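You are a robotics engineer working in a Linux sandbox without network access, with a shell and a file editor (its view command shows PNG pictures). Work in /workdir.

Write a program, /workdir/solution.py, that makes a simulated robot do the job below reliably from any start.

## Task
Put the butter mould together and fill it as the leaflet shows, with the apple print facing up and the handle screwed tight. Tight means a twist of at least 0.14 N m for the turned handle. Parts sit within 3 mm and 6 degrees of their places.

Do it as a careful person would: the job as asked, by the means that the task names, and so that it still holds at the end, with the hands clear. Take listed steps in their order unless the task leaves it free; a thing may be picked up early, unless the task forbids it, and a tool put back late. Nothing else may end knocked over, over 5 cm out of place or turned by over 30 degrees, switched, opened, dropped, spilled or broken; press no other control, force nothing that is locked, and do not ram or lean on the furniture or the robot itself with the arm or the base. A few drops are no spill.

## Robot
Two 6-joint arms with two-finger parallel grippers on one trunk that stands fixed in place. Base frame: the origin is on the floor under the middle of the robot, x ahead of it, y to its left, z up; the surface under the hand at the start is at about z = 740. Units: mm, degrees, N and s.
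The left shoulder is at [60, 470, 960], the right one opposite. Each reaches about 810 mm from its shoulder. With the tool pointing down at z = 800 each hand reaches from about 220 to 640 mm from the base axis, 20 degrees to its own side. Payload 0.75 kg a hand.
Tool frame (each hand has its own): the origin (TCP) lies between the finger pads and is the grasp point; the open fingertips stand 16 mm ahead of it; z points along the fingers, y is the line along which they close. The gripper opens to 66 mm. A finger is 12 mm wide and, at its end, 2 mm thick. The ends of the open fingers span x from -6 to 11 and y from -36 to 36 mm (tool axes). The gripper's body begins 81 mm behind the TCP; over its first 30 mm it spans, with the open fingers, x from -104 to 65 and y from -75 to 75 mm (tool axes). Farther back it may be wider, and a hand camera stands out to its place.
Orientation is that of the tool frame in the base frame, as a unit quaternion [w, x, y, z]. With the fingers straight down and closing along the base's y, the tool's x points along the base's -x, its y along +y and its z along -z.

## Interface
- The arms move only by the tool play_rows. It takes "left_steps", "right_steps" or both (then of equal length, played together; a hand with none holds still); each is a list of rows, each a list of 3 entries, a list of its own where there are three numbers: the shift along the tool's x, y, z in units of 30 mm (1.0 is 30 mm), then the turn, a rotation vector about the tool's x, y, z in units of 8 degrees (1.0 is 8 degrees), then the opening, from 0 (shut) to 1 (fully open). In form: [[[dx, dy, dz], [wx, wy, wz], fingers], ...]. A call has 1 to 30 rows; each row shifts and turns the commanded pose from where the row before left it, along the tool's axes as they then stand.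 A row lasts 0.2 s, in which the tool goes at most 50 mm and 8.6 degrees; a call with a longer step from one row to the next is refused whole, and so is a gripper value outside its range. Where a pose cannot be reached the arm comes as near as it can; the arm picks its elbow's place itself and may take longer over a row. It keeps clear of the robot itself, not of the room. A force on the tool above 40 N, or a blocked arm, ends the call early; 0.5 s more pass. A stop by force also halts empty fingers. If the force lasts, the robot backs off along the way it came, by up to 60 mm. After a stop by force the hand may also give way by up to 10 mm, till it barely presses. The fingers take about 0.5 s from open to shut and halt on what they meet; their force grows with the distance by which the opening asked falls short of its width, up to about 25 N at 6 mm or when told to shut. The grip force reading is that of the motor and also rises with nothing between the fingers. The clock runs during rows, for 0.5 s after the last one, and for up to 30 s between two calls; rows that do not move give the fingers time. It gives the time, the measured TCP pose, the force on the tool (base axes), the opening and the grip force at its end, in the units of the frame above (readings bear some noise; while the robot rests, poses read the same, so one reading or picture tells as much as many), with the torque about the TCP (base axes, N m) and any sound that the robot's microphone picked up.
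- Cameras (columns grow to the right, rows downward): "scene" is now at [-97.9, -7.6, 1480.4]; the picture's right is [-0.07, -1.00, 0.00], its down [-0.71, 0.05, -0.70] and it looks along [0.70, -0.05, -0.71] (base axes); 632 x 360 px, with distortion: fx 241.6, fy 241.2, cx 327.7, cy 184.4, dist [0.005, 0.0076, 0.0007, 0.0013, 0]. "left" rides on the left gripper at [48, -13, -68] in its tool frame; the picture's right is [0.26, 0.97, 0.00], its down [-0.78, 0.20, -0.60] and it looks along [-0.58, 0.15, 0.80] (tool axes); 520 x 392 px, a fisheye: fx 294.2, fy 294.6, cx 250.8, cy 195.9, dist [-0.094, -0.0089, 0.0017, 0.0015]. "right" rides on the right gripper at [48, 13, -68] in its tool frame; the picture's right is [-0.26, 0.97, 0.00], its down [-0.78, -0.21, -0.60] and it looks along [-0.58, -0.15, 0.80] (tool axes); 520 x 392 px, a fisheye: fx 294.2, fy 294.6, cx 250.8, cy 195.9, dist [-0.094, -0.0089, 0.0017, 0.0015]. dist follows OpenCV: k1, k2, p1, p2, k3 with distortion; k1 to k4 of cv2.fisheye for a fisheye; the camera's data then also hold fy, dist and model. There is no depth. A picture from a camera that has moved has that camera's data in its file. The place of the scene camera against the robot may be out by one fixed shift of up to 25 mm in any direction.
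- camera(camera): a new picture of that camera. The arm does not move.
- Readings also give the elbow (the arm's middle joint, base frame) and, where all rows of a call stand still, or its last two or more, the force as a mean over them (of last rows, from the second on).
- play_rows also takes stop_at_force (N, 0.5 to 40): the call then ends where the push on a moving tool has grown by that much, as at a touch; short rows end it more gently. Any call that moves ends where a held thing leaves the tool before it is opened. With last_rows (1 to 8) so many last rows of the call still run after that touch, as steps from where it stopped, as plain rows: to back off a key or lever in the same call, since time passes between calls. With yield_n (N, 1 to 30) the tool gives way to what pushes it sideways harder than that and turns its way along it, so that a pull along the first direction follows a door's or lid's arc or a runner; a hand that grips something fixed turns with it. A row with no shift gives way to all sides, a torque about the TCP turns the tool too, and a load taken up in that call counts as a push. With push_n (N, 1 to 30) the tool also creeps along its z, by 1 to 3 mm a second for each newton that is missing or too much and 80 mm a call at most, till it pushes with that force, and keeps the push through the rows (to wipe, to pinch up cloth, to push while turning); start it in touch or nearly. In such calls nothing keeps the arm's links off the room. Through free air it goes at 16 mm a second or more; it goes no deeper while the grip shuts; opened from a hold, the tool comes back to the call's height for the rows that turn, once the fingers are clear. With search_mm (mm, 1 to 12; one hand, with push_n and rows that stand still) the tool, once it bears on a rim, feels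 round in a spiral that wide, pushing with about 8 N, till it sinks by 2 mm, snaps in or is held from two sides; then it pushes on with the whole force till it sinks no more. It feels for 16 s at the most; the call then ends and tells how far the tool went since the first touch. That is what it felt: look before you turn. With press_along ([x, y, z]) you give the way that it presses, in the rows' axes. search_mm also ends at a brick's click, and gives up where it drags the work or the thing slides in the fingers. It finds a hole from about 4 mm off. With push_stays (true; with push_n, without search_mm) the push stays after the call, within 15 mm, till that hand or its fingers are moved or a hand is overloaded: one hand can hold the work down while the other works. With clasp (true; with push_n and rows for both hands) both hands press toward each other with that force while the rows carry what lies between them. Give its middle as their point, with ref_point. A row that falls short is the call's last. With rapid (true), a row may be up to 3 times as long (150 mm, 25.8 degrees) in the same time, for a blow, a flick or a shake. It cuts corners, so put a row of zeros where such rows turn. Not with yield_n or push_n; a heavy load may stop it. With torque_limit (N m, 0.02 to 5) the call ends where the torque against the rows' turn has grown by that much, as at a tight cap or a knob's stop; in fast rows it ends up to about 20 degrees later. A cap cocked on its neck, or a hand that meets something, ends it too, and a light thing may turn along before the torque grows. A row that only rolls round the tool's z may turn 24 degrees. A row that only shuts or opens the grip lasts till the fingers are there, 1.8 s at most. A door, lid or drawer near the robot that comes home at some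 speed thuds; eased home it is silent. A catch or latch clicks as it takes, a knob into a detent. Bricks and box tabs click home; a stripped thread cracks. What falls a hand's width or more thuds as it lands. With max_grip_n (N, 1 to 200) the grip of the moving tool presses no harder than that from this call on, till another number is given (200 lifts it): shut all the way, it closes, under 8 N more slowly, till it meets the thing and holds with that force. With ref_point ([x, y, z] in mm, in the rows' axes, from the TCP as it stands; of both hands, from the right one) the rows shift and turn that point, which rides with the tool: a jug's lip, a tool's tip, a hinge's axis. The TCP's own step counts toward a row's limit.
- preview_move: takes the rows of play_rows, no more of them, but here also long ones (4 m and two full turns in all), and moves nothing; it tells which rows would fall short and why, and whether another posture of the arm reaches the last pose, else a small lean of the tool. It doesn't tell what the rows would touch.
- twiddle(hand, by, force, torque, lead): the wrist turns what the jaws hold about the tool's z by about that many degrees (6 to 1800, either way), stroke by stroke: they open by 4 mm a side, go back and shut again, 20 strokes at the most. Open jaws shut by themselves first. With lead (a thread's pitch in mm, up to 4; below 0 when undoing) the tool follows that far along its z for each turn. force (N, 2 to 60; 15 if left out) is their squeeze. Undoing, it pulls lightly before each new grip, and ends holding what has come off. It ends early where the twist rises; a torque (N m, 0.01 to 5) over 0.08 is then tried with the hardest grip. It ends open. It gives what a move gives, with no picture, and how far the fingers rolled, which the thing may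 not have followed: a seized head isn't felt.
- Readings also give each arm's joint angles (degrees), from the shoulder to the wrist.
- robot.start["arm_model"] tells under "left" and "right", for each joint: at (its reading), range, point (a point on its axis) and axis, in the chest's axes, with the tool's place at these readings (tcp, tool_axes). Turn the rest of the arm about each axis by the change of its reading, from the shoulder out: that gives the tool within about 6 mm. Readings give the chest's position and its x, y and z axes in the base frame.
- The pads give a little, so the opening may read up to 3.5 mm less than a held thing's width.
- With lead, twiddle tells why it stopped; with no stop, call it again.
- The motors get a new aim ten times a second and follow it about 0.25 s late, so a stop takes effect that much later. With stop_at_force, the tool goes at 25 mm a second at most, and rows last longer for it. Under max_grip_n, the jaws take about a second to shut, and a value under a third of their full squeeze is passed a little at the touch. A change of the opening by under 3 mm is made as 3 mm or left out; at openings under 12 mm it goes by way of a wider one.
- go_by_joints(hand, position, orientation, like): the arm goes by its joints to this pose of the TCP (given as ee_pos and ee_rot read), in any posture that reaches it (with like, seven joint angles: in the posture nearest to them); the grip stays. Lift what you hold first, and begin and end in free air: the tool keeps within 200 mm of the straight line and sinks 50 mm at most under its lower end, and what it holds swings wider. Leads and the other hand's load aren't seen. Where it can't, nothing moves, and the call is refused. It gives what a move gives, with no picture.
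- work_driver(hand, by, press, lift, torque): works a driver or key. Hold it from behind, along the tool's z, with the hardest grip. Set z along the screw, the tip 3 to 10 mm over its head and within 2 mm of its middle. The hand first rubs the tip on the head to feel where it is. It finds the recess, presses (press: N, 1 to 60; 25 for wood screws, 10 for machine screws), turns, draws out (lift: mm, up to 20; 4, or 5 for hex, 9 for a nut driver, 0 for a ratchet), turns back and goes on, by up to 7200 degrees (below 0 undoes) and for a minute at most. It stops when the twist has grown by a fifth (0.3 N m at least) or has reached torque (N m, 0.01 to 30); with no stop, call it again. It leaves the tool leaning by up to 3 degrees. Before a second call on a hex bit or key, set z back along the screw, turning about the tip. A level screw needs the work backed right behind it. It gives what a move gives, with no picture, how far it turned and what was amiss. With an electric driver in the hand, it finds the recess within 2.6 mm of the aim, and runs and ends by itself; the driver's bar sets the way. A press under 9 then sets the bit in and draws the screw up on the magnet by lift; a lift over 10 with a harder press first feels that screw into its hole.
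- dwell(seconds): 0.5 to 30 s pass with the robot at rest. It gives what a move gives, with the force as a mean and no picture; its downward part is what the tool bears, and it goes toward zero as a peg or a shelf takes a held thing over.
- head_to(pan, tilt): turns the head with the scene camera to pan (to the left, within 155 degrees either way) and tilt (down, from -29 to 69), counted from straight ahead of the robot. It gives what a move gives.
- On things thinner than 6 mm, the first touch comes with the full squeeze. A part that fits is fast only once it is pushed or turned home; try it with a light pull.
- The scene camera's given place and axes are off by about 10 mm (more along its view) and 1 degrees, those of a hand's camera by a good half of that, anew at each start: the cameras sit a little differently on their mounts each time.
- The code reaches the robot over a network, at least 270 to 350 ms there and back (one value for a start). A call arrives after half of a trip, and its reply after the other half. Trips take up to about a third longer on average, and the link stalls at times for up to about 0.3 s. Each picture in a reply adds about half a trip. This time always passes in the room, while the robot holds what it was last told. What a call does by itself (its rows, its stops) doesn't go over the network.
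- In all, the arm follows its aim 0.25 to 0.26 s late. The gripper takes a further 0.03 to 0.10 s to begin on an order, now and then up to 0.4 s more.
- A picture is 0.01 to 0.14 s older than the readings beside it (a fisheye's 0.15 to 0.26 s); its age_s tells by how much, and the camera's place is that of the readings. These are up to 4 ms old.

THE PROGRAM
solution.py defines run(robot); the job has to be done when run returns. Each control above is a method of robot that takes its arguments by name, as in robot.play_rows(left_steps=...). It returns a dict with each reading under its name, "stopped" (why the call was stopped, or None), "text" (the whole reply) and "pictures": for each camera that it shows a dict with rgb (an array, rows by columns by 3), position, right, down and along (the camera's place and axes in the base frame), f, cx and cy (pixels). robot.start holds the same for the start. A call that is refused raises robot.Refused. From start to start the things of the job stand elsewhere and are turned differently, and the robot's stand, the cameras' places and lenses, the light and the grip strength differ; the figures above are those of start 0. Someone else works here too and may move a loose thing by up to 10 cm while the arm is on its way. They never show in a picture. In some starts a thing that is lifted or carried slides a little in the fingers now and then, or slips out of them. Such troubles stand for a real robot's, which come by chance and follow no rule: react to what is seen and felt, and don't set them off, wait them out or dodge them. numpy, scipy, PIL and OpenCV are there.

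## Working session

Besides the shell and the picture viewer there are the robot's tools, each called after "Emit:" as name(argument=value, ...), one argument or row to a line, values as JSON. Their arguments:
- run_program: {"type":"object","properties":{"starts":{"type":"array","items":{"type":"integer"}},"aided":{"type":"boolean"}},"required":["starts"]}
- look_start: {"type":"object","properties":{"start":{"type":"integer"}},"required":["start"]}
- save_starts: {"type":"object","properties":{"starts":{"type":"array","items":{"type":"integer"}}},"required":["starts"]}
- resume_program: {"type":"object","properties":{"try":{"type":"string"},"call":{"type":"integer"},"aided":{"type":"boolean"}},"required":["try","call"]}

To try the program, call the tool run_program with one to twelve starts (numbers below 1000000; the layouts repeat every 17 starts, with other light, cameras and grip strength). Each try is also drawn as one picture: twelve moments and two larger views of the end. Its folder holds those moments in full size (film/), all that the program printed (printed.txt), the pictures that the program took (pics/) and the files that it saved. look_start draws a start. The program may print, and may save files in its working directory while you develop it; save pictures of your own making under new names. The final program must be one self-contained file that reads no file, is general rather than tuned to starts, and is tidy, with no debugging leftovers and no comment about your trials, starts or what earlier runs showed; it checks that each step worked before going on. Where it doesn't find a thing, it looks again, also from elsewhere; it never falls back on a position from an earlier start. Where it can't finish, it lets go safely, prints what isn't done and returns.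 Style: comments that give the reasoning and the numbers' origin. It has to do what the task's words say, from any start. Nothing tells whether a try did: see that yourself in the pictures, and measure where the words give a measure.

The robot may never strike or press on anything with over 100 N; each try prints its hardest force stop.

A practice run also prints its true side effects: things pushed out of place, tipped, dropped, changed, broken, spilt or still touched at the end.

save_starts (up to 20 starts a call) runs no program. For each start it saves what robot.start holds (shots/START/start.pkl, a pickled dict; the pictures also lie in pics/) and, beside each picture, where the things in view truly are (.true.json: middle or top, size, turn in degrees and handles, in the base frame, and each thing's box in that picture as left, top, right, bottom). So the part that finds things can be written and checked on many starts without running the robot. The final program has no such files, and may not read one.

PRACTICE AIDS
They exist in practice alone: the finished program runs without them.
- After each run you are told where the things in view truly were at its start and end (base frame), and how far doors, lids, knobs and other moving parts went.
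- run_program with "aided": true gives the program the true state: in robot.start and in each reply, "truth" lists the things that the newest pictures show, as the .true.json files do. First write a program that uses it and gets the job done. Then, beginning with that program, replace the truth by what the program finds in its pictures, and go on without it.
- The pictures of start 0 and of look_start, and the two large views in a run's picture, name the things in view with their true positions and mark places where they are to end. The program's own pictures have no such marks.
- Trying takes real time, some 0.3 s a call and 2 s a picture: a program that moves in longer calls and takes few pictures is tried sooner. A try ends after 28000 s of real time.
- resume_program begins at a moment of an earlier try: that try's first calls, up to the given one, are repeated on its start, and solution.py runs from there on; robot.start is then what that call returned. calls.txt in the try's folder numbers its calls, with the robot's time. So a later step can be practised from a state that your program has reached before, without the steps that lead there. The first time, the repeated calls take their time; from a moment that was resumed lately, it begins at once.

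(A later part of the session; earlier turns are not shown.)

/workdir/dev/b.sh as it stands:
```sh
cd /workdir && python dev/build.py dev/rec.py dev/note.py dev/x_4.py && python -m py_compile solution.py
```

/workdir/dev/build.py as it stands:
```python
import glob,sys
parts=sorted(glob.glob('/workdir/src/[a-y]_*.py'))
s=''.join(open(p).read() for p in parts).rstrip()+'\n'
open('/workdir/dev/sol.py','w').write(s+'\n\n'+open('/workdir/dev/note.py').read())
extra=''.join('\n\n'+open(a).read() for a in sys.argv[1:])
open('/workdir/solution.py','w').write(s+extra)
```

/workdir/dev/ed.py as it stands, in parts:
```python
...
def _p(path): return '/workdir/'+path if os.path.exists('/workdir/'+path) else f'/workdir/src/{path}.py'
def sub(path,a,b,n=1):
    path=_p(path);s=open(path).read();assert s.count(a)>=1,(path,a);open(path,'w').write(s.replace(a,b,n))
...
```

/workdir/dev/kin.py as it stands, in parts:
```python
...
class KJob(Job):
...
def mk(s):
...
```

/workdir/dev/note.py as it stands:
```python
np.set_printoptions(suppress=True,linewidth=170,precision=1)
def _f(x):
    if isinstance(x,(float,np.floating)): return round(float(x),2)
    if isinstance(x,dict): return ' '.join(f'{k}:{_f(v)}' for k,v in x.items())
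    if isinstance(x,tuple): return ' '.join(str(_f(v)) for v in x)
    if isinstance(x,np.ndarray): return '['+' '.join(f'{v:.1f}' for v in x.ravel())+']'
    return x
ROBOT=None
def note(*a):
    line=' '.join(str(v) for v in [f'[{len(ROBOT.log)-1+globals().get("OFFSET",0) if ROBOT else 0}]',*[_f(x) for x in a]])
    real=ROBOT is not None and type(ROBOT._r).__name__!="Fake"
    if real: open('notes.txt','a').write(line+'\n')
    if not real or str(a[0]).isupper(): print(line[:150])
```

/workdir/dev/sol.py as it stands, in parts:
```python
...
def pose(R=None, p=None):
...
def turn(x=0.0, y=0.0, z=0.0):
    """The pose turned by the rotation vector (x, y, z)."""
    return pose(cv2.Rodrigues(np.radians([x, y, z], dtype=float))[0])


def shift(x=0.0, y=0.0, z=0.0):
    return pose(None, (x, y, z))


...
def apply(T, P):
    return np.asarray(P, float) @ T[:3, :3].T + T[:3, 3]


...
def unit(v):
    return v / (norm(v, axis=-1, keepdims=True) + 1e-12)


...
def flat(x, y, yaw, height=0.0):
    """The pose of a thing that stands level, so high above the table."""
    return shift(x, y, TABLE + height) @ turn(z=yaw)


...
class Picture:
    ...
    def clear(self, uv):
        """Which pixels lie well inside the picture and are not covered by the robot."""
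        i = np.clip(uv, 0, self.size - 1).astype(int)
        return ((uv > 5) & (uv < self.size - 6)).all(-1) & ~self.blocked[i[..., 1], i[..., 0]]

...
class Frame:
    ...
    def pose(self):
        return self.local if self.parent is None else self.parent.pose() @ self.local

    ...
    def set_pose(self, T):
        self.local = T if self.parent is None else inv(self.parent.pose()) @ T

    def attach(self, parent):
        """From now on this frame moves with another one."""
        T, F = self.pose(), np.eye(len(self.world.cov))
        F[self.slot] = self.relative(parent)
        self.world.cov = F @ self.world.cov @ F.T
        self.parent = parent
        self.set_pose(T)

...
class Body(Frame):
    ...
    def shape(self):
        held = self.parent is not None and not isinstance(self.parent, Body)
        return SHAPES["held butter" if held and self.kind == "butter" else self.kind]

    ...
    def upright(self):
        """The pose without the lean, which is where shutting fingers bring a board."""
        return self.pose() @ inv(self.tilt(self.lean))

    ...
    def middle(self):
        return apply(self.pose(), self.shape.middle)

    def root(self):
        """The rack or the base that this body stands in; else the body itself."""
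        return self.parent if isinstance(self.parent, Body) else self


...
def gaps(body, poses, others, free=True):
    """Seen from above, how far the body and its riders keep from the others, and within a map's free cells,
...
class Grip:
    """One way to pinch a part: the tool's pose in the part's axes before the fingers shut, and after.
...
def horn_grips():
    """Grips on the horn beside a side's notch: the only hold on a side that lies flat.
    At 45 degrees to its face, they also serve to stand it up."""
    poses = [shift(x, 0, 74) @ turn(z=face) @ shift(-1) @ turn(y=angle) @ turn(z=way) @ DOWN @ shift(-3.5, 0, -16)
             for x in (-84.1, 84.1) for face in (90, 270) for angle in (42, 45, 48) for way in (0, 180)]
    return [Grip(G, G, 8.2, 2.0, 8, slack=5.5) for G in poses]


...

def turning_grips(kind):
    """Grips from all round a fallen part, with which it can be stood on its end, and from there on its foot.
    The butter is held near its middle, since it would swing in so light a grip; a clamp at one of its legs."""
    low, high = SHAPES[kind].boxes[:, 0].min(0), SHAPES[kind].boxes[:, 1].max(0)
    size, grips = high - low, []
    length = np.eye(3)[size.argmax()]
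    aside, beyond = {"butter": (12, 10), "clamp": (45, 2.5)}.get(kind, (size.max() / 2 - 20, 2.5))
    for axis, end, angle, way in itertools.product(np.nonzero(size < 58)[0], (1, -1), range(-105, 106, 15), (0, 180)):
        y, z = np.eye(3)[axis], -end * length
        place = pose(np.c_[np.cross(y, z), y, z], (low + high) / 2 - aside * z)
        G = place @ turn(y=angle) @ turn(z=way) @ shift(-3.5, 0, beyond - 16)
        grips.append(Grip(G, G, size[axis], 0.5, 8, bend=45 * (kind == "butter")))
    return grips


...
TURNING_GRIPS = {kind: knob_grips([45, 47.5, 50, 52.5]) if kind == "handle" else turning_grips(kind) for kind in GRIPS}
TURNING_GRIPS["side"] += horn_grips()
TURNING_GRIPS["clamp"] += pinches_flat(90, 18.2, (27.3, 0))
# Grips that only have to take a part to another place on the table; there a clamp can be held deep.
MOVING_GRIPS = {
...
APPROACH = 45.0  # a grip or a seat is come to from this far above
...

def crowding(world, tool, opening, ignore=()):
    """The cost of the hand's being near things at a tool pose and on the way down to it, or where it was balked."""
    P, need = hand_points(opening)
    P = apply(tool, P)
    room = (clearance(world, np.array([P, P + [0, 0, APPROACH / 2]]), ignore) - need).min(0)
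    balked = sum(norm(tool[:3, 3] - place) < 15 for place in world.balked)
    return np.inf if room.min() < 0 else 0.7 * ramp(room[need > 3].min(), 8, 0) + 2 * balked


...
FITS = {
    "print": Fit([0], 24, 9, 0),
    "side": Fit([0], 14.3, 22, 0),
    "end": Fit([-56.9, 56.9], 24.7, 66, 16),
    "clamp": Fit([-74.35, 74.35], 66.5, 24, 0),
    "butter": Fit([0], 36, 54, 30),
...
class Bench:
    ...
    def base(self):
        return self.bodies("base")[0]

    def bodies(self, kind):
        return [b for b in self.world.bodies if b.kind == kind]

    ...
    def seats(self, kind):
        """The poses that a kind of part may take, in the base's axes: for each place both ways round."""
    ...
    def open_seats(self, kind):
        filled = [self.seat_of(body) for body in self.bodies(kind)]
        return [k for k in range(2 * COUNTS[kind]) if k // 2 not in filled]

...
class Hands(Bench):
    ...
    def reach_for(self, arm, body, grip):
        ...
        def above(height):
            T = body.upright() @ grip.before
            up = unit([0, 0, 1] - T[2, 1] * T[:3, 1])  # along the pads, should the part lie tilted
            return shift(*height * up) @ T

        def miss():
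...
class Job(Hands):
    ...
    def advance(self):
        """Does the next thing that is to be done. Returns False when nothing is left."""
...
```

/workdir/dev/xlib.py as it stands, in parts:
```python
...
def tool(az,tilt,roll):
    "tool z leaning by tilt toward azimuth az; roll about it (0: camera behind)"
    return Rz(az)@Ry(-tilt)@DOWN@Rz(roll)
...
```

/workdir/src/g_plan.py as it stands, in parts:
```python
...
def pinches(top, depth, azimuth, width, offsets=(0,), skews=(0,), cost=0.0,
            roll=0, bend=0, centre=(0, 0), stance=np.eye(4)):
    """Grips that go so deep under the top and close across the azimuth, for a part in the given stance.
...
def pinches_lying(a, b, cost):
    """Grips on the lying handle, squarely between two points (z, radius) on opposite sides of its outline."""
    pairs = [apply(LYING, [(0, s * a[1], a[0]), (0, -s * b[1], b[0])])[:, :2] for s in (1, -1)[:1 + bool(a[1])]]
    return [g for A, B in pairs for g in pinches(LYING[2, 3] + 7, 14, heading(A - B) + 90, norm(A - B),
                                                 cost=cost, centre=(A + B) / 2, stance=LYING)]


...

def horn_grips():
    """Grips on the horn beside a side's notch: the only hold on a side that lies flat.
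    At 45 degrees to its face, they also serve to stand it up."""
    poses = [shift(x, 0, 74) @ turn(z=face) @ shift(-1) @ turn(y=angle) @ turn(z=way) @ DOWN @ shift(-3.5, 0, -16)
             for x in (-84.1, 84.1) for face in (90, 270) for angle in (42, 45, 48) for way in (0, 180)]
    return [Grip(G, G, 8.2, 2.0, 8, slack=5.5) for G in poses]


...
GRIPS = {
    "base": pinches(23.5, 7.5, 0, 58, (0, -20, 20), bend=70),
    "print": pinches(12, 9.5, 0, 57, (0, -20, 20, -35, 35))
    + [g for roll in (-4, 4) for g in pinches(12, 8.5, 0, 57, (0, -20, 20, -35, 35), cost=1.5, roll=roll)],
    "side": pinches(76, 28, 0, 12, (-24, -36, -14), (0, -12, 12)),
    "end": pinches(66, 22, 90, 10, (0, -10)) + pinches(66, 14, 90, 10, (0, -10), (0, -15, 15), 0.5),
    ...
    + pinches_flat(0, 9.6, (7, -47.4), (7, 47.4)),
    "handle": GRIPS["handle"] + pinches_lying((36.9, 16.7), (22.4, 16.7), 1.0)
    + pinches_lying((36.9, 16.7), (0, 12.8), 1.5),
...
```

```bash
cd /workdir && sed -n 60,310p src/d_world.py
```

```text
class Joints(Frame):
    """The end of an arm; its uncertain numbers are the offsets of the six joint readings."""

    def __init__(self, world, parent, side, q):
        super().__init__(world, parent, chain(side, q)[0], [1.0, 0.8, 0.8, 2.5, 2.5, 2.5])
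        self.side, self.q, self.offset = side, q, np.zeros(6)

    def own_motion(self):
        _, points, axes = chain(self.side, self.q + self.offset)
        return adjoint(self.parent.pose()) @ np.vstack([np.radians(np.cross(points, axes)).T, axes.T])

    def correct(self, x):
        self.offset = self.offset + x
        self.local = chain(self.side, self.q + self.offset)[0]


class Body(Frame):
    def __init__(self, world, kind, parent, local, sigma):
        super().__init__(world, parent, local, sigma)
        self.kind, self.lean = kind, 0
        world.bodies.append(self)

    @property
    def shape(self):
        held = self.parent is not None and not isinstance(self.parent, Body)
        return SHAPES["held butter" if held and self.kind == "butter" else self.kind]

    def tilt(self, lean):
        """How a board's pose changes as it tips about one edge of its foot."""
        return shift(z=0.09 * abs(lean)) @ (turn(x=lean) if self.kind == "side" else turn(y=lean))

    def set_lean(self, lean):
        self.local, self.lean = self.local @ inv(self.tilt(self.lean)) @ self.tilt(lean), lean

    def upright(self):
        """The pose without the lean, which is where shutting fingers bring a board."""
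        return self.pose() @ inv(self.tilt(self.lean))

    def tumbled(self):
        return self.upright()[2, 2] < 0.97

    def middle(self):
        return apply(self.pose(), self.shape.middle)

    def root(self):
        """The rack or the base that this body stands in; else the body itself."""
        return self.parent if isinstance(self.parent, Body) else self


class Linkage:
    """The frames of one arm: its foot, its joints, the tool and the camera on it."""

    # The cameras' nominal mounts, from the poses that come with their pictures.
    MOUNT = {"left": (47.362, -12.531, -67.542, -31.157, -23.953, 72.406),
             "right": (47.593, 12.637, -68.495, -25.668, -33.379, 100.801)}
    DRIFT = np.array([0.7, 0.7, 0.7, 0.17, 0.17, 0.17])  # what fixed joint offsets leave unexplained

    def __init__(self, world, side, q):
        self.world, self.side, self.width = world, side, 66.0
        self.foot = Frame(world, None, np.eye(4), [9.0, 3.0, 2.5, 0.25, 0.35, 0.1])
        self.joints = Joints(world, self.foot, side, q)
        self.tool = Frame(world, self.joints, np.eye(4), self.DRIFT)
        self.camera = Frame(world, self.tool, step(self.MOUNT[side]), [5, 5, 5, 0.4, 0.4, 0.4])
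        world.arms.append(self)

    @property
    def q(self):
        return self.joints.q

    @property
    def other(self):
        return self.world.arms[self is self.world.arms[0]]

    def moved_to(self, q):
        """Takes new joint readings. The unexplained part of the error is forgotten over some 25 degrees of travel."""
        keep = np.exp(-norm((q - self.q) * [1, 1, 1, 0.5, 0.5, 0.5]) / 25 - 0.01)
        self.joints.q = q
        self.joints.correct(np.zeros(6))
        self.tool.local = step(keep * unstep(self.tool.local))
        self.tool.loosen(self.DRIFT * np.sqrt(1 - keep ** 2), keep)

    def joints_for(self, T):
        """The readings at which the tool truly has pose T (or each pose of a stack)."""
        return solve_joints(self.side, inv(self.foot.local) @ T @ inv(self.tool.local)) - self.joints.offset

    def pose_at(self, q):
        """The tool's true pose at the readings q."""
        return self.foot.local @ chain(self.side, q + self.joints.offset)[0] @ self.tool.local

    def hulls(self):
        """The arm as convex clouds of points in the room."""
        T, points = self.tool.pose(), chain(self.side, self.q)[1]
        palm = np.array([(x, y, z) for x in (-60, 0, 70) for y in (-75, 0, 75) for z in (-81, -130)])
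        ball = 55 * np.vstack([np.eye(3), -np.eye(3)])
        links = [(points[0], points[2]), (points[2], points[3]), (points[3], apply(T, (0, 0, -120)))]
        return ([apply(T, h) for h in Fingers(self.width).hulls()],
                [apply(T, palm)] + [(np.linspace(a, b, 5)[:, None] + ball).reshape(-1, 3) for a, b in links])


class World:
    def __init__(self):
        self.cov, self.frames, self.bodies, self.arms = np.zeros((0, 0)), [], [], []
        self.random = np.random.default_rng(0)
        self.scene_camera, self.handled = None, collections.Counter()  # how often each kind of part was picked up
        self.lost = {}  # for each kind, the pose in which a part was last known
        self.balked = []  # places to which the fingers did not get down
        # Maps: the table's top, where nothing unknown stands on it, and how high unknown things may be.
        size = GRID.shape[:2]
        self.top, self.free, self.relief = np.ones(size, bool), np.zeros(size, bool), np.zeros(size)

    def save(self):
        return self.cov.copy(), list(self.bodies), [(f, dict(f.__dict__)) for f in self.frames]

    def restore(self, saved):
        self.cov, self.bodies, self.frames = saved[0].copy(), list(saved[1]), [f for f, _ in saved[2]]
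        for frame, state in saved[2]:
            frame.__dict__.update(state)

    def camera_of(self, picture):
        """The picture's camera, with its arm set back to where it was at the time."""
        if picture.arm is None:
            return self.scene_camera
        if not np.array_equal(picture.arm.q, picture.joints):
            picture.arm.moved_to(picture.joints)
        return picture.arm.camera

    @contextlib.contextmanager
    def reviewing(self):
        """Old pictures set the arms back; this brings them up to date afterwards."""
        now = [arm.q for arm in self.arms]
        yield
        for arm, q in zip(self.arms, now):
            arm.moved_to(q)

    def mask_robot(self, picture):
        to_camera, mask = inv(self.camera_of(picture).pose()), picture.blocked.astype(np.uint8)
        for arm in self.arms:
            fingers, rest = arm.hulls()
            for hull in fingers if arm is picture.arm else fingers + rest:
                P = apply(to_camera, hull)
                P = P[P[:, 2] > -0.2 * norm(P, axis=1)] if arm is picture.arm else P[P[:, 2] > 20]
                if len(P) > 2:
                    cv2.fillConvexPoly(mask, cv2.convexHull(picture.project(P).round().astype(np.int32)), 1)
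        picture.blocked = cv2.dilate(mask, cv2.getStructuringElement(cv2.MORPH_ELLIPSE, (9, 9))) > 0

    def absorb(self, H, information, pull):
        """The Kalman update for a measurement of the six numbers H x, given in information form."""
        gain = self.cov @ H.T @ inv(np.eye(6) + information @ H @ self.cov @ H.T)
        x = gain @ pull
        cov = self.cov - gain @ information @ H @ self.cov
        self.cov = (cov + cov.T) / 2
        for frame in self.frames:
            frame.correct(x[frame.slot])

    def sighting(self, picture, shape, T, ignore=()):
        """What the picture should show of a shape at T (camera's axes), among the known bodies."""
        to_camera, others = inv(self.camera_of(picture).pose()), [(shape, T)]
        here = apply(T, shape.middle)
        for body in self.bodies:
            U = to_camera @ body.pose()
            there = apply(U, body.shape.middle)
            apart = np.arccos(np.clip(unit(here) @ unit(there), -1, 1))
            if body not in ignore and apart < 1.6 * (shape.radius / norm(here) + body.shape.radius / norm(there)):
                others.append((body.shape, U))
        return Sighting(picture, shape, T, others)

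    def unexplained(self, picture):
        """A map that is 1 where the picture shows neither the robot nor an edge of a known body."""
        to_camera, weights = inv(self.camera_of(picture).pose()), np.float32(~picture.blocked)
        for body in self.bodies:
            T = to_camera @ body.pose()
            seen = self.sighting(picture, body.shape, T, [body])
            ends = [picture.project(apply(T, seen.points + k * seen.along)) for k in (-0.6, 0.6)]
            cv2.polylines(weights, np.int32(np.stack(ends, 1).round()), False, 0.2, 4)
        return weights

    def match(self, picture, frame, sight, least=0.55, present=False):
        """Fits a frame's shape to the picture and, if it fits, corrects the filter.

        sight(T) gives the Sighting for a pose; present says that the thing is known to be in view.
        Returns the share of edges found; None if too little is in view.
        """
        camera = self.camera_of(picture)
        T, H = inv(camera.pose()) @ frame.pose(), frame.relative(camera)
        cov, seen = H @ self.cov @ H.T, sight(T)
        if len(seen.points) < 20:
            return None
        J = seen.linearise(T)[2]
        spread = np.sqrt(np.einsum("nij,jk,nik->n", J, cov, J).mean())  # in pixels
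        # A search over 5 pixels and 3 mm wide can mistake one edge for another unless most of the shape is in view.
        extent = np.sqrt(np.trace(cov[:3, :3]) + np.trace(cov[3:, 3:]) * np.radians(seen.shape.radius / 2) ** 2)
        doubtful = spread > 5 and extent > 3 and not present
        fits = [seen.refine(T, cov, np.zeros(6))] if spread < 12 or present else []
        if spread > 1.2 and (not doubtful or seen.in_view >= 0.5):
            for by_colour in (True, False) if present else (True,):
                x = seen.search(T, cov, self.random, by_colour)
                there = sight(T @ step(x))
                if len(there.points) >= 20:
                    fits.append(there.refine(T, cov, x))
        if not fits:
            return None
        x, information, pull, share = max(fits, key=lambda fit: fit[3])
        if doubtful:
            if seen.in_view < 0.5 and share < 0.8:
                return None
            least = max(least, 0.7)
        if share >= least:
            self.absorb(H, information, pull)
            if np.abs(x).max() > 1.5:
                # A large correction is not linear in the filter's numbers: make the rest of it as well.
                H = frame.relative(camera)
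                rest = unstep(inv(inv(camera.pose()) @ frame.pose()) @ T @ step(x))
                x = self.cov @ H.T @ np.linalg.solve(H @ self.cov @ H.T + 1e-6 * np.eye(6), rest)
                for f in self.frames:
                    f.correct(x[f.slot])
        return share if share >= least else 0.0 if seen.in_view > 0.25 else None

    def in_view(self, picture, body):
        camera = self.camera_of(picture).pose()
        seen = self.sighting(picture, body.shape, inv(camera) @ body.pose(), [body])
        return len(seen.points) >= 30 and seen.in_view > 0.15 and norm(camera[:3, 3] - body.middle()) < 330

    def see(self, picture, body, least=0.55, present=False):
        return self.match(picture, body, lambda T: self.sighting(picture, body.shape, T, [body]), least, present)

    def follow(self, picture, body, suppose, guesses, enough, doubt=lambda: 0.0):
        """Matches a body that may have moved, trying suppose(guess) for each guess until the fit is good enough.
        guesses tells by how much better each one has to fit, and doubt() how much the outcome adds to that.
        Returns the share of edges found."""
        before, best = self.save(), (0.0, 0.0, None)
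        for guess in sorted(guesses, key=guesses.get):
            suppose(guess)
            share = self.see(picture, body, 0.55 + 1.2 * guesses[guess], present=True) or 0.0
            if share - guesses[guess] - doubt() > best[0]:
                best = share - guesses[guess] - doubt(), share, self.save()
            self.restore(before)
            if best[1] >= enough:
                break
        self.restore(best[2] or before)
        return best[1]

    def observe(self, picture, skip=()):
        """Matches all bodies near enough to be measured, the largest in the picture first."""
        eye = self.camera_of(picture).pose()[:3, 3]
        size = {b: b.shape.radius / norm(b.middle() - eye) for b in self.bodies}
        near = [b for b in self.bodies if norm(b.middle() - eye) < 520 and b not in skip]
        return {b: self.see(picture, b) for b in sorted(near, key=size.get, reverse=True)}
```

```bash
cd /workdir/dev && cat kin.py; cat ed.py; cat ../src/f_arm.py | sed -n 1,191p
```

```text
"offline kinematic rehearsal of the plans on the true layouts (no pictures, ideal arms)"
from dbg import *
import sol
class KRobot:
    def __init__(s):
        s.T={k:hand_pose(330,y,1030) for k,y in(('left',150),('right',-235))};s.w={'left':66,'right':66};s.rows=0;s.start={**s.reply(),'pictures':{k:{'rgb':np.full((9,9,3),99)} for k in s.T}}
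    def reply(s):
        r={'stopped':None}
        for k,T in s.T.items():
            q=solve_joints(k,T);q=q-Arm.friction(Arm,q[None])[1][0];M=chain(k,q)[0];x,y,z,w=Rotation.from_matrix(M[:3,:3]).as_quat()
            r.update({k+'_ee_pos':M[:3,3],k+'_ee_rot':[w,x,y,z],k+'_gripper_width':s.w[k],k+'_force':[0,0,0],k+'_gripper_force':0})
        return r
    def play_rows(s,**kw):
        for k in s.T:
            for d,w,o in kw.get(k+'_steps',[]):
                s.T[k]=s.T[k]@step(np.r_[np.array(d)*30,np.array(w)*8]);s.w[k]=max(o*66,s.hold);s.rows+=1
        return s.reply()
    hold=0
class KJob(Job):
    def confirm(s,*a): pass
    def check_hold(s,arm): return {}
    def check_mould(s,arm): return {}
    def reach_for(s,arm,body,grip):
        s.robot.hold=0;Job.reach_for(s,arm,body,grip);s.robot.hold=grip.width
    def screw(s,h): return True
    def inspect(s): return True
    def fit(s,arm,number):
        seat=lambda:s.base.pose()@s.seats(body.kind)[number]
        body=arm.held;f=FITS[body.kind];s.lower_into(arm,seat);body.attach(s.base);body.set_pose(seat());s.withdraw(arm)
def mk(s):
    J=KJob(KRobot());W=J.world;T=truths(s)
    for t in T:
        if 'rack' not in t['name']: Body(W,KIND[t['name']],None,truepose(t),np.zeros(6))
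    for kind,(name,slots) in RACK_SLOTS.items():
        a,b=J.bodies(kind);U=a.pose()@inv(slots[0])
        if np.linalg.norm((U@slots[1]-b.pose())[:3,3])>10: U=a.pose()@turn(z=180)@inv(slots[0])
        r=Body(W,name,None,U,np.zeros(6));a.attach(r);b.attach(r)
    W.free=(GRID[...,0]>212)&(GRID[...,0]<790)&(abs(GRID[...,1])<600)
    W.relief=np.minimum(1.7*CELL*cv2.distanceTransform(((GRID[...,0]>680)&(abs(GRID[...,1]+50)<215)).astype(np.uint8),cv2.DIST_L2,3),200)
    return J
if __name__=='__main__':
    verbose='v' in sys.argv
    def note(*a):
        if a[0]=='site' and a[1] or a[0]=='nearer' and a[3]<1.3*a[2] or a[0]=='plan' and 2<a[2]<99 or verbose and a[0] in('site','nearer','plan'): print('  ',*[sol._f(x) for x in a])
    sol.note=note
    for s in [int(a) for a in sys.argv[1:] if a!='v'] or range(17):
        J=mk(s);t0=time.time();print('layout',s)
        try:
            for n in range(25):
                if not J.advance(): break
            print('   done' if n<24 else '   LOOP',n,'acts',J.robot.rows,'rows',round(time.time()-t0),'s')
        except Trouble as e: print('   TROUBLE',e)
import os
def _p(path): return '/workdir/'+path if os.path.exists('/workdir/'+path) else f'/workdir/src/{path}.py'
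def sub(path,a,b,n=1):
    path=_p(path);s=open(path).read();assert s.count(a)>=1,(path,a);open(path,'w').write(s.replace(a,b,n))
def between(path,a,b,new):
    "replace from the start of a up to the start of b"
    path=_p(path);s=open(path).read();i=s.index(a);j=s.index(b,i) if b else len(s);open(path,'w').write(s[:i]+new+s[j:])
# -------------------------------------------------------------------- motion

def read_pose(reply, side):
    w, x, y, z = reply[side + "_ee_rot"]
    return pose(Rotation.from_quat([x, y, z, w]).as_matrix(), reply[side + "_ee_pos"])


def between(A, B, n):
    """n poses on the straight way from A to B, the last one B."""
    turning, shares = unstep(inv(A) @ B)[3:], np.arange(1, n + 1) / n
    return np.array([pose((A @ turn(*turning * t))[:3, :3], A[:3, 3] + t * (B - A)[:3, 3]) for t in shares])


class Arm(Linkage):
    """Drives one arm to true poses.

    Friction lets each joint rest anywhere within a band round its command, which is up to 10 mm at
    the tool. A shake of the command half as wide again as that band hardly moves the arm but takes it
    to the band's middle, to about 0.7 mm. What then still lacks (sag, load) is learnt and added.
    """

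    # Half the band of each joint, measured by moving it to and fro: the hand 300 mm out from the shoulder, and 520 mm.
    BAND_NEAR, BAND_FAR = np.array([[0.16, 0.6, 0.48, 0.24, 0.3, 0.26], [0.16, 0.95, 0.48, 0.24, 0.3, 0.26]])
    SAG_FAR = np.array([0.0, -0.7, 0.0, 0.0, 0.0, 0.0])  # what the command has to add against the arm's weight
    MOST_BIAS = np.array([1.2, 2.5, 2.8, 2.3, 2.3, 2.0])  # the most that load and friction call for in free air
    PHASE = np.array([1, 0, 2, 3, 0, 1])  # in rows, four to a shake; chosen so that the joints do not add up

    def __init__(self, world, robot, side):
        self.robot, self.command = robot, read_pose(robot.start, side)
        super().__init__(world, side, solve_joints(side, self.command))
        self.opening, self.width = 66.0, robot.start[side + "_gripper_width"]
        self.gains = white_balance(robot.start["pictures"][side]["rgb"])
        self.bias, self.lessons = np.zeros(6), 0  # lessons: how often the bias was corrected at this place
        self.adrift = False  # whether the robot's command is known only roughly
        self.parked, self.held, self.grip = False, None, None

    @staticmethod
    def stretch(q):
        """How far out the hand is at joint readings: 0 for near, 1 for far."""
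        upper, lower = np.radians(q[..., 1] + ELBOW_KINK), np.radians(q[..., 1] + q[..., 2])
        return ramp(UPPER_ARM * np.sin(upper) + FOREARM * np.sin(lower), 300, 520)

    def friction(self, path):
        """The band and the sag at each of a path's joint readings."""
        far = self.stretch(path)[:, None]
        return self.BAND_NEAR + far * (self.BAND_FAR - self.BAND_NEAR), far * self.SAG_FAR

    def pose(self):
        return self.tool.pose()

    def call(self, control, **options):
        """Runs one of the robot's controls. Returns why it ended early, if it did."""
        reply = getattr(self.robot, control)(**options)
        for arm in self.world.arms:
            arm.moved_to(solve_joints(arm.side, read_pose(reply, arm.side)))
            arm.width = reply[arm.side + "_gripper_width"]
        self.reply = reply
        why = reply["stopped"] or next((key for key in reply if "out of reach" in key), None)
        if why or "push_n" in options:
            self.command = read_pose(reply, self.side)
            self.adrift = "the commanded pose is now the measured" not in str(why)
        return why

    def repeat(self, count, move=(0, 0, 0), roll=0.0, **options):
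        """Plays one row so many times: a move along the tool's axes and a roll about its z."""
        row = [(np.array(move) / 30).tolist(), [0, 0, roll / 8], self.opening / 66]
        return self.call("play_rows", **{self.side + "_steps": [row] * count}, **options)

    def play(self, commands, pace=1.0, **options):
        """Plays a list of commanded poses as rows."""
        rows, poses = [], []
        for target in commands:
            v = unstep(inv(self.command) @ target)
            n = int(max(norm(v[:3]) / 48, norm(v[3:]) / 8.4) / pace) + 1  # a row's limits
            for T in between(self.command, target, n):
                v, self.command = unstep(inv(self.command) @ T), T
                rows.append([(v[:3] / 30).tolist(), (v[3:] / 8).tolist(), self.opening / 66])
                poses.append(T)
        for i in range(0, len(rows), 30):
            why = self.call("play_rows", **{self.side + "_steps": rows[i:i + 30]}, **options)
            stop = re.match(r"stopped in row (\d+).*force on the tool passed", why or "")
            if stop and pace > 0.1:
                # Far out, friction and load alone can read as 40 N; going on slowly cures that.
                note("FORCE", why[:18], self.side, self.q)
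                return self.play(poses[i + int(stop[1]) - 1:], 0.12 if pace == 1 else 0.06, **options)
            if why:
                raise Trouble(why)

    def follow(self, path, push):
        """Commands a path of joint readings; push is what each row adds against friction, in bands."""
        band, sag = self.friction(path)
        commands = np.clip(path + push * band + sag + self.bias, JOINT_LOW - 4, JOINT_HIGH + 0.3)
        self.play([chain(self.side, q)[0] for q in commands])

    def sweep(self, corners, pace):
        """Goes through joint readings at an even pace (mm a row), easing in and out, since jerks read as forces."""
        corners = [self.q, *corners]
        fine = np.vstack([[self.q]] + [np.linspace(a, b, 13)[1:] for a, b in zip(corners, corners[1:])])
        tips = np.array([chain(self.side, q)[0][:3, 3] for q in fine])
        rows = np.maximum(norm(np.diff(tips, axis=0), axis=1) / pace,
                          (np.abs(np.diff(fine, axis=0)) / [4, 4, 4, 6, 6, 7]).max(1))
        rows = np.r_[0, np.cumsum(rows + 1e-9)]
        n = int(rows[-1]) + 3
        ease = np.minimum(np.minimum(np.arange(1, n + 1), np.arange(n, 0, -1)), 2.5)
        path = np.array([np.interp(np.cumsum(ease) / ease.sum() * rows[-1], rows, c) for c in fine.T]).T
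        path[1:-1] = (path[:-2] + 2 * path[1:-1] + path[2:]) / 4
        self.follow(path, np.clip(np.diff(path, axis=0, prepend=[self.q]) * 5, -1, 1))
        self.lessons = 0

    def travel(self, goal):
        """Goes to joint readings by a clear way."""
        self.sweep(route(self, goal), 10.0 if self.laden() else 16.0 if self.held else 30.0)

    def laden(self):
        return self.held is not None and self.held.kind == "base"

    def line(self, T, pace=4.0, start=None):
        """Goes straight to a true pose, so many mm a row, under a shake that dies away there.
        Returns what the joints lack."""
        start = self.pose() if start is None else start
        v = unstep(inv(start) @ T)
        poses = between(start, T, int(max(norm(v[:3]) / pace, norm(v[3:]) / (0.5 * pace))) + 2)
        path = self.joints_for(np.array([*poses, *[T] * 12]))
        if joint_room(path).min() < min(joint_room(self.q), 0) - 0.1:
            raise Trouble(f"the {self.side} arm cannot reach")
        k, width = np.arange(len(path))[:, None], 0.5 if self.laden() else 1.55
        self.follow(path, width * np.minimum((len(path) - 1 - k) / 14, 1) * np.cos((k + self.PHASE) * np.pi / 2))
        return path[-1] - self.q

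    def settle(self, T, within=1.5, tries=4):
        """Goes straight to a pose in free air and corrects until it is that near (twice as much in height)."""
        place, bias = np.inf, None
        for _ in range(tries):
            lack, self.lessons = self.line(T), self.lessons + 1
            error = norm((self.pose() - T)[:3, 3] * [1, 1, 0.5])
            if error > 5 and norm(self.pose()[:3, 3] - place) < 2:
                # The hand did not follow the correction: it touches something, and more would only press.
                self.bias = bias
                break
            # A small lack is mostly the shake's own scatter, so it is averaged; a large one is taken nearly whole.
            place, bias, share = self.pose()[:3, 3], self.bias, 0.85 if error > 2.5 else max(0.85 / self.lessons, 0.35)
            self.bias = np.clip(bias + share * np.clip(lack, -2.5, 2.5), -self.MOST_BIAS, self.MOST_BIAS)
            if self.adrift:
                self.command = chain(self.side, self.q + self.friction(self.q[None])[1][0])[0]
                self.bias, self.lessons, self.adrift = np.zeros(6), 0, False
            if error < within:
                break

    def rise(self, height):
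        """Goes straight up; at the end of the arm's reach, up and back."""
        T = shift(z=height) @ self.pose()
        if joint_room(self.joints_for(between(self.pose(), T, 5))).min() > -0.05:
            self.settle(T, 4.0, 2)
        else:
            self.sweep([within_reach(self, T, 0)], 6.0)

    def feel_in(self, force, width):
        """Presses down and feels round in a spiral until the held part sinks into its place."""
        self.repeat(5, push_n=force, search_mm=width, press_along=(-self.command[2, :3]).tolist())
        note("feel", str(self.reply["stopped"])[28:70], self.reply.get(f"the {self.side} tool went since the first touch"))
        self.anchor()

    def anchor(self):
        """After a push the robot's command is not known; a stop at the lightest touch sets it to the measured pose."""
        if self.adrift and not self.repeat(6, -self.command[2, :3], stop_at_force=0.5):
            self.command = read_pose(self.reply, self.side)

    def roll(self, angle, pace, **options):
        """Turns the hand about its own axis, so many degrees a row. Returns why it ended early, if it did."""
        rows = int(abs(angle) / pace) + 1
        for n in [30] * (rows // 30) + [rows % 30] * (rows % 30 > 0):
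            self.command = self.command @ turn(z=angle * n / rows)
            why = self.repeat(n, roll=angle / rows, **options)
            if why:
                return why

    def twist(self):
        """The torque with which the held thing resists a roll (N m)."""
        return -np.dot(self.reply[self.side + "_wrist_torque"], read_pose(self.reply, self.side)[:3, 2])

    def set_opening(self, width, **options):
        self.opening = float(np.clip(width, 0, 66))
        self.play([self.command] * 3, **options)

    def picture(self, mask=True):
        picture = Picture(self.robot.camera(camera=self.side)["pictures"][self.side], self.gains, self)
        if mask:
            self.world.mask_robot(picture)
        return picture
```

```bash
cd /workdir && cp -r src tmp/src_bak8 && cd dev && cat > fz3.py <<'E'
"planner fuzz: a part lies fallen somewhere on its way to the mould. fz3.py kind stance lo hi"
from kin import *
import copy
log=[]
def note(*a):
    if a[0]=='nearer' and a[3]<1.3*a[2]: log.append(f'{a[1]}:{a[4][0]}{a[3]:.0f}')
sol.note=note
TURNS={'screw':turn(x=180+29.8),'screw2':turn(y=17.1)@turn(x=180),'over':turn(x=180),'x':turn(x=90),'y':turn(y=90),'up':np.eye(4)}
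kind,stance=sys.argv[1:3];ok=0
for seed in range(int(sys.argv[3]),int(sys.argv[4])):
    rng=np.random.default_rng(seed);J=mk(seed%17);W=J.world;t0=time.time();log.clear()
    J.base.set_pose(flat(rng.uniform(300,340),rng.uniform(-30,30),rng.uniform(0,180)))
    for k in FITS:
        if k==kind: break
        for n,b in enumerate(J.bodies(k)):
            b.attach(J.base);b.set_pose(J.base.pose()@J.seats(k)[2*n])
    W.bodies=[b for b in W.bodies if b.root() is J.base or gaps(J.base,J.base.pose()[None],[b])[0]>30 or b.kind==kind or 'rack' in b.root().kind]
    b=J.bodies(kind)[0];home=b.middle();b.attach(None);R=TURNS[stance]@shift(*-b.shape.middle);R=shift(z=-apply(R,b.shape.points)[:,2].min())@R
    for _ in range(500):
        p=J.base.middle()+(home-J.base.middle())*rng.uniform(0,1)**1.5+rng.normal(size=3)*30
        T=flat(p[0],p[1],rng.uniform(0,360))@R
        gap=gaps(b,T[None],W.bodies,W.free)[0]
        if gap>3: break
    b.set_pose(T);J.prepare_site=lambda:False
    try:
        for n in range(10):
            if not J.open_seats(kind): break
            J.advance()
        res='done' if n<9 else 'LOOP'
    except Trouble as e: res='TROUBLE '+str(e)
    except Exception as e: res='fail '+str(e)[:30]
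    ok+=res=='done'
    print(seed,res,n,round(time.time()-t0),'s',p[:2].round(),'gap',round(gap),' '.join(log),flush=True)
print(kind,stance,ok)
E
(timeout 500 python fz3.py press screw 0 6 > ../tmp/f1.txt 2>&1 &) ; timeout 500 python fz3.py press screw2 0 6; cat ../tmp/f1.txt
```

```text
0 done 2 6 s [351. 118.] gap 4 press:c6
1 done 2 5 s [416. 461.] gap 57 press:c6
2 done 2 6 s [374. 156.] gap 55 press:c5
3 done 2 8 s [370. 199.] gap 99 press:c5
4 done 2 6 s [427. 377.] gap 74 press:c5
5 done 2 6 s [312. 329.] gap 46 press:c6
press screw2 6
0 fail 'KRobot' object has no attribu 0 5 s [351. 118.] gap 4 
1 done 2 6 s [416. 461.] gap 55 press:c7
2 fail 'KRobot' object has no attribu 0 5 s [374. 156.] gap 55 
3 done 2 8 s [370. 199.] gap 95 press:c6
4 done 2 6 s [427. 377.] gap 72 press:c6
```

```bash
cd /workdir/dev && python - <<'E'
from ed import *
sub('g_plan','''def crowding(world, tool, opening, ignore=()):''','''def way_up(tool):
    """The direction in which the fingers leave a part: upward, but along the pads, should the part lie tilted."""
    return unit([0, 0, 1] - tool[2, 1] * tool[:3, 1])


def crowding(world, tool, opening, ignore=()):''')
sub('g_plan','P + [0, 0, APPROACH / 2]]','P + way_up(tool) * APPROACH / 2]')
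sub('h_job','''            up = unit([0, 0, 1] - T[2, 1] * T[:3, 1])  # along the pads, should the part lie tilted
            return shift(*height * up) @ T
''','''            return shift(*height * way_up(T)) @ T
''')
sub('g_plan','''def turning_grips(kind):
    """Grips from all round a fallen part, with which it can be stood on its end, and from there on its foot.
''','''def turning_grips(kind, short=0.0):
    """Grips from all round a fallen part, with which it can be stood on its end, and from there on its foot.
''')
sub('g_plan','shift(-3.5, 0, beyond - 16)','shift(-3.5, 0, beyond - short - 16)')
sub('g_plan','Grip(G, G, size[axis], 0.5, 8,','Grip(G, G, size[axis], 0.5 + short / 4, 8,')
sub('g_plan','''TURNING_GRIPS["side"] += horn_grips()
''','''TURNING_GRIPS["side"] += horn_grips()
TURNING_GRIPS["press"] += turning_grips("press", 4.0)  # upside down it tilts on its screw, one edge on the table
''')
E
sh b.sh; sed -i 's/if a\[0\]==.nearer. and a\[3\]<1.3\*a\[2\]: log.append(f.{a\[1\]}:{a\[4\]\[0\]}{a\[3\]:.0f}.)/if a[0]=="nearer" and a[3]<1.3*a[2]: log.append(f"{a[1]}:{a[4][0]}{a[3]:.1f}")/' fz3.py
python - <<'E'
from ed import *
sub('dev/fz3.py',"kind,stance=","""_p=KJob.pick
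def pick(s,arm,body,grip):
    T=body.upright()@grip.before;log.append(f'(w{grip.width:.0f} c{grip.cost:.1f} el{np.degrees(np.arcsin(-T[2,2])):.0f} roll{np.degrees(np.arcsin(T[2,1])):.0f})');_p(s,arm,body,grip)
KJob.pick=pick
kind,stance=""")
E
(timeout 500 python fz3.py press screw 0 12 > ../tmp/f1.txt 2>&1 &) ; timeout 500 python fz3.py press screw 12 24; sleep 8; cat ../tmp/f1.txt
```

```text
12 done 2 6 s [435. 355.] gap 44 press:c6.4 (w57 c1.5 el49 roll30) (w56 c0.5 el25 roll0)
13 done 2 6 s [411. 313.] gap 19 press:c6.6 (w57 c0.5 el60 roll30) (w56 c0.5 el25 roll0)
14 fail 'KRobot' object has no attribu 0 6 s [287. 289.] gap 34 
15 done 2 6 s [339. 387.] gap 92 press:c6.3 (w57 c1.5 el49 roll30) (w56 c0.5 el25 roll0)
16 done 2 6 s [504. 488.] gap 53 press:c6.1 (w57 c0.5 el60 roll30) (w56 c0.5 el25 roll0)
17 done 2 7 s [466. 256.] gap 57 press:c6.1 (w57 c0.5 el60 roll-30) (w56 c0.5 el25 roll0)
18 fail 'KRobot' object has no attribu 0 5 s [427. 139.] gap 22 
19 done 2 6 s [418. 181.] gap 37 press:c6.6 (w57 c0.5 el60 roll-30) (w56 c0.5 el25 roll0)
20 fail 'KRobot' object has no attribu 0 6 s [389. 166.] gap 36 
21 done 2 7 s [457. 445.] gap 63 press:c6.3 (w57 c0.5 el60 roll30) (w56 c1.2 el25 roll-0)
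22 done 3 14 s [353. 152.] gap 31 press:c21.5 (w57 c1.5 el57 roll-30) press:c5.3 (w57 c0.5 el60 roll0) (w56 c0.3 el20 roll0)
23 done 2 6 s [334. 203.] gap 65 press:c6.7 (w57 c1.5 el49 roll30) (w56 c0.5 el25 roll0)
press screw 9
0 fail 'KRobot' object has no attribu 0 6 s [351. 118.] gap 4 
1 done 2 6 s [416. 461.] gap 55 press:c6.5 (w57 c1.5 el49 roll-30) (w56 c0.5 el25 roll0)
2 done 2 8 s [374. 156.] gap 55 press:c7.0 (w57 c1.5 el49 roll-30) (w56 c0.5 el25 roll0)
3 done 2 9 s [370. 199.] gap 95 press:c6.0 (w57 c0.5 el60 roll30) (w56 c0.3 el20 roll0)
4 done 2 7 s [427. 377.] gap 72 press:c6.4 (w57 c0.5 el60 roll-30) (w56 c0.5 el25 roll0)
5 done 3 12 s [312. 329.] gap 46 press:c6.6 (w57 c0.5 el60 roll-30) press:c8.4 (w14 c0.5 el90 roll-0) (w56 c1.0 el35 roll0)
6 fail 'KRobot' object has no attribu 0 5 s [353. 181.] gap 31 
7 done 2 9 s [444. 156.] gap 60 press:c8.0 (w57 c1.5 el57 roll-30) (w56 c0.7 el10 roll0)
8 done 2 7 s [339. 227.] gap 50 press:c6.3 (w57 c0.5 el60 roll-30) (w56 c0.5 el25 roll0)
9 done 3 13 s [336. 281.] gap 61 press:c6.6 (w57 c1.5 el49 roll-30) press:c2.4 (w57 c0.5 el30 roll0) (w56 c0.0 el85 roll0)
10 TROUBLE no clear way for the left arm 0 7 s [340. 146.] gap 16 press:c8.1 (w57 c0.5 el60 roll-30)
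```

```bash
cd /workdir/dev && cp ../tmp/src_bak8/g_plan.py ../src/ && python - <<'E'
from ed import *
sub('g_plan','''def crowding(world, tool, opening, ignore=()):''','''def way_up(tool):
    """The direction in which the fingers leave a part: upward, but along the pads, should the part lie tilted."""
    return unit([0, 0, 1] - tool[2, 1] * tool[:3, 1])


def crowding(world, tool, opening, ignore=()):''')
sub('g_plan','P + [0, 0, APPROACH / 2]]','P + way_up(tool) * APPROACH / 2]')
sub('g_plan','''def horn_grips():''','''def pinches_tilted():
    """Upside down, the pressing board rests on its screw and one long edge, tilted by 30 degrees.
    Upright fingers then hold it by two opposite edges, 12 and 28 mm above the table."""
    tilts = [shift(z=20.4) @ turn(x=180 + tilt) @ shift(z=-8.25) for tilt in (30, -30)]
    return [g for tilt in tilts for centre in (-28, 0, 28)
            for g in pinches(28, 21, 0, 56.3, cost=0.5, centre=(centre, 0), stance=tilt)]


def horn_grips():''')
sub('g_plan','''TURNING_GRIPS["side"] += horn_grips()
''','''TURNING_GRIPS["side"] += horn_grips()
TURNING_GRIPS["press"] += pinches_tilted()
''')
sub('g_plan','''    "handle": GRIPS["handle"] + pinches_lying((36.9''','''    "press": GRIPS["press"] + pinches_tilted(),
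    "handle": GRIPS["handle"] + pinches_lying((36.9''')
E
sh b.sh; (timeout 500 python fz3.py press screw 0 12 > ../tmp/f1.txt 2>&1 &) ; timeout 500 python fz3.py press screw 12 24; sleep 8; cat ../tmp/f1.txt
```

```text
12 done 2 6 s [435. 355.] gap 44 press:c5.6 (w56 c0.6 el80 roll-0) (w56 c1.0 el35 roll-0)
13 done 3 11 s [411. 313.] gap 19 press:c5.9 (w56 c0.6 el80 roll0) press:c2.1 (w57 c0.5 el30 roll-0) (w56 c0.0 el90 roll0)
14 done 2 6 s [287. 289.] gap 34 press:c6.1 (w56 c0.7 el75 roll0) (w56 c1.2 el25 roll0)
15 done 2 7 s [339. 387.] gap 92 press:c5.6 (w56 c0.6 el80 roll0) (w56 c0.7 el30 roll0)
16 done 2 6 s [504. 488.] gap 53 press:c5.5 (w56 c0.6 el80 roll-0) (w56 c0.7 el30 roll0)
17 done 2 6 s [466. 256.] gap 57 press:c5.4 (w56 c0.6 el80 roll0) (w56 c0.5 el25 roll0)
18 done 3 11 s [427. 139.] gap 22 press:c6.5 (w56 c0.6 el80 roll-0) press:c8.6 (w14 c0.5 el90 roll-0) (w56 c0.7 el30 roll0)
19 done 3 11 s [418. 181.] gap 37 press:c5.7 (w56 c0.6 el80 roll0) press:c8.4 (w57 c0.5 el45 roll-0) (w56 c0.5 el25 roll0)
20 done 2 7 s [389. 166.] gap 36 press:c5.6 (w56 c0.6 el80 roll-0) (w56 c0.7 el30 roll0)
21 done 2 6 s [457. 445.] gap 63 press:c5.5 (w56 c0.6 el80 roll-0) (w56 c1.2 el25 roll-0)
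22 done 2 6 s [353. 152.] gap 31 press:c6.5 (w56 c0.6 el80 roll0) (w56 c0.5 el25 roll0)
23 done 2 6 s [334. 203.] gap 65 press:c5.5 (w56 c0.6 el80 roll-0) (w56 c0.5 el25 roll0)
press screw 12
0 done 2 6 s [351. 118.] gap 4 press:c8.0 (w56 c0.8 el70 roll-0) (w56 c0.5 el25 roll0)
1 done 2 6 s [416. 461.] gap 55 press:c6.0 (w56 c0.6 el80 roll0) (w56 c0.5 el25 roll0)
2 done 2 8 s [374. 156.] gap 55 press:c5.4 (w56 c0.6 el80 roll0) (w56 c0.5 el25 roll0)
3 done 2 7 s [370. 199.] gap 95 press:c5.4 (w56 c0.6 el80 roll-0) (w56 c0.7 el30 roll0)
4 done 2 6 s [427. 377.] gap 72 press:c5.6 (w56 c0.6 el80 roll0) (w56 c0.5 el25 roll0)
5 done 2 6 s [312. 329.] gap 46 press:c5.8 (w56 c0.6 el80 roll0) (w56 c0.7 el30 roll0)
6 done 2 7 s [353. 181.] gap 31 press:c5.5 (w56 c0.6 el80 roll-0) (w56 c0.7 el30 roll0)
7 done 3 13 s [444. 156.] gap 60 press:c5.6 (w56 c0.6 el80 roll0) press:c2.3 (w57 c0.5 el30 roll-0) (w56 c0.0 el90 roll0)
8 done 2 6 s [339. 227.] gap 50 press:c5.5 (w56 c0.6 el80 roll0) (w56 c0.7 el30 roll0)
9 done 4 18 s [336. 281.] gap 61 press:c5.9 (w56 c0.6 el80 roll-0) press:c8.5 (w14 c0.5 el60 roll-0) press:c8.5 (w57 c0.5 el90 roll0) (w56 c0.7 el30 roll0)
10 done 2 7 s [340. 146.] gap 16 press:c5.7 (w56 c0.6 el80 roll0) (w56 c1.4 el30 roll0)
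11 done 2 7 s [394. 504.] gap 34 press:c5.7 (w56 c0.6 el80 roll0) (w56 c0.7 el30 roll0)
press screw 12
```

Emit:
run_program(
  starts=[164],
  aided=false,
)

```text
start 164: the program ran to its end; ended at 2309 s after 726 calls; force stops 0; side effects: none; picture: runs/049_start164/film.png
truly, at the start (base frame, mm): mould base middle [449.0, 53.0, 756.0], turned -178.0 degrees; apple print board middle [451.0, 317.0, 746.0], turned 7.0 degrees; grooved side middle [564.0, 354.0, 786.0], turned -105.0 degrees; end board middle [567.0, -200.0, 781.0], turned 3.0 degrees; mould clamp middle [663.0, -327.0, 759.0], turned 95.0 degrees; grooved side middle [618.0, 340.0, 786.0], turned 75.0 degrees; end board middle [619.0, -197.0, 781.0], turned 3.0 degrees; mould clamp middle [566.0, -398.0, 759.0], turned -49.0 degrees; butter block middle [318.0, -191.0, 762.0], turned -145.0 degrees; pressing board middle [461.0, 495.0, 755.0], turned 108.0 degrees; turned handle middle [449.0, -62.0, 757.0], turned 72.0 degrees; long rack middle [591.0, 347.0, 750.0], turned -105.0 degrees; butter slate middle [445.0, -170.0, 743.0], turned -90.0 degrees
truly, at the end (base frame, mm): mould base middle [324.0, -23.0, 756.0], turned -180.0 degrees; apple print board middle [325.0, -24.0, 770.0], turned -180.0 degrees; grooved side middle [325.0, -59.0, 792.0], turned 0.0 degrees; end board middle [371.0, -270.0, 773.0], turned -120.0 degrees; mould clamp middle [663.0, -327.0, 759.0], turned 95.0 degrees; grooved side middle [321.0, 53.0, 763.0], turned -180.0 degrees; end board middle [267.0, -23.0, 797.0], turned 1.0 degrees; mould clamp middle [566.0, -398.0, 759.0], turned -49.0 degrees; butter block middle [318.0, -191.0, 762.0], turned -145.0 degrees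; pressing board middle [461.0, 495.0, 755.0], turned 108.0 degrees; turned handle middle [372.0, -388.0, 757.0], turned 179.0 degrees
[224] TROUBLE the end is not seen in the hand
[304] TROUBLE the end is not seen in the hand
[321] LOST side
[321] STRAIGHTEN right
[369] TROUBLE the side is out of reach
[409] TROUBLE the side is out of reach
[448] TROUBLE the side is out of reach
[487] TROUBLE the side is out of reach
[526] TROUBLE the side is out of reach
[566] TROUBLE the side is out of reach
[606] TROUBLE the side is out of reach
[645] TROUBLE the side is out of reach
[685] TROUBLE the side is out of reach
[724] TROUBLE the side is out of reach
Stopped: the side is out of reach. Not done: the side is not in place; the end is not in place; the clamp is not in place; the butter is not in place; the press is not in place; the handle is not in place; the handle is not tight.
```

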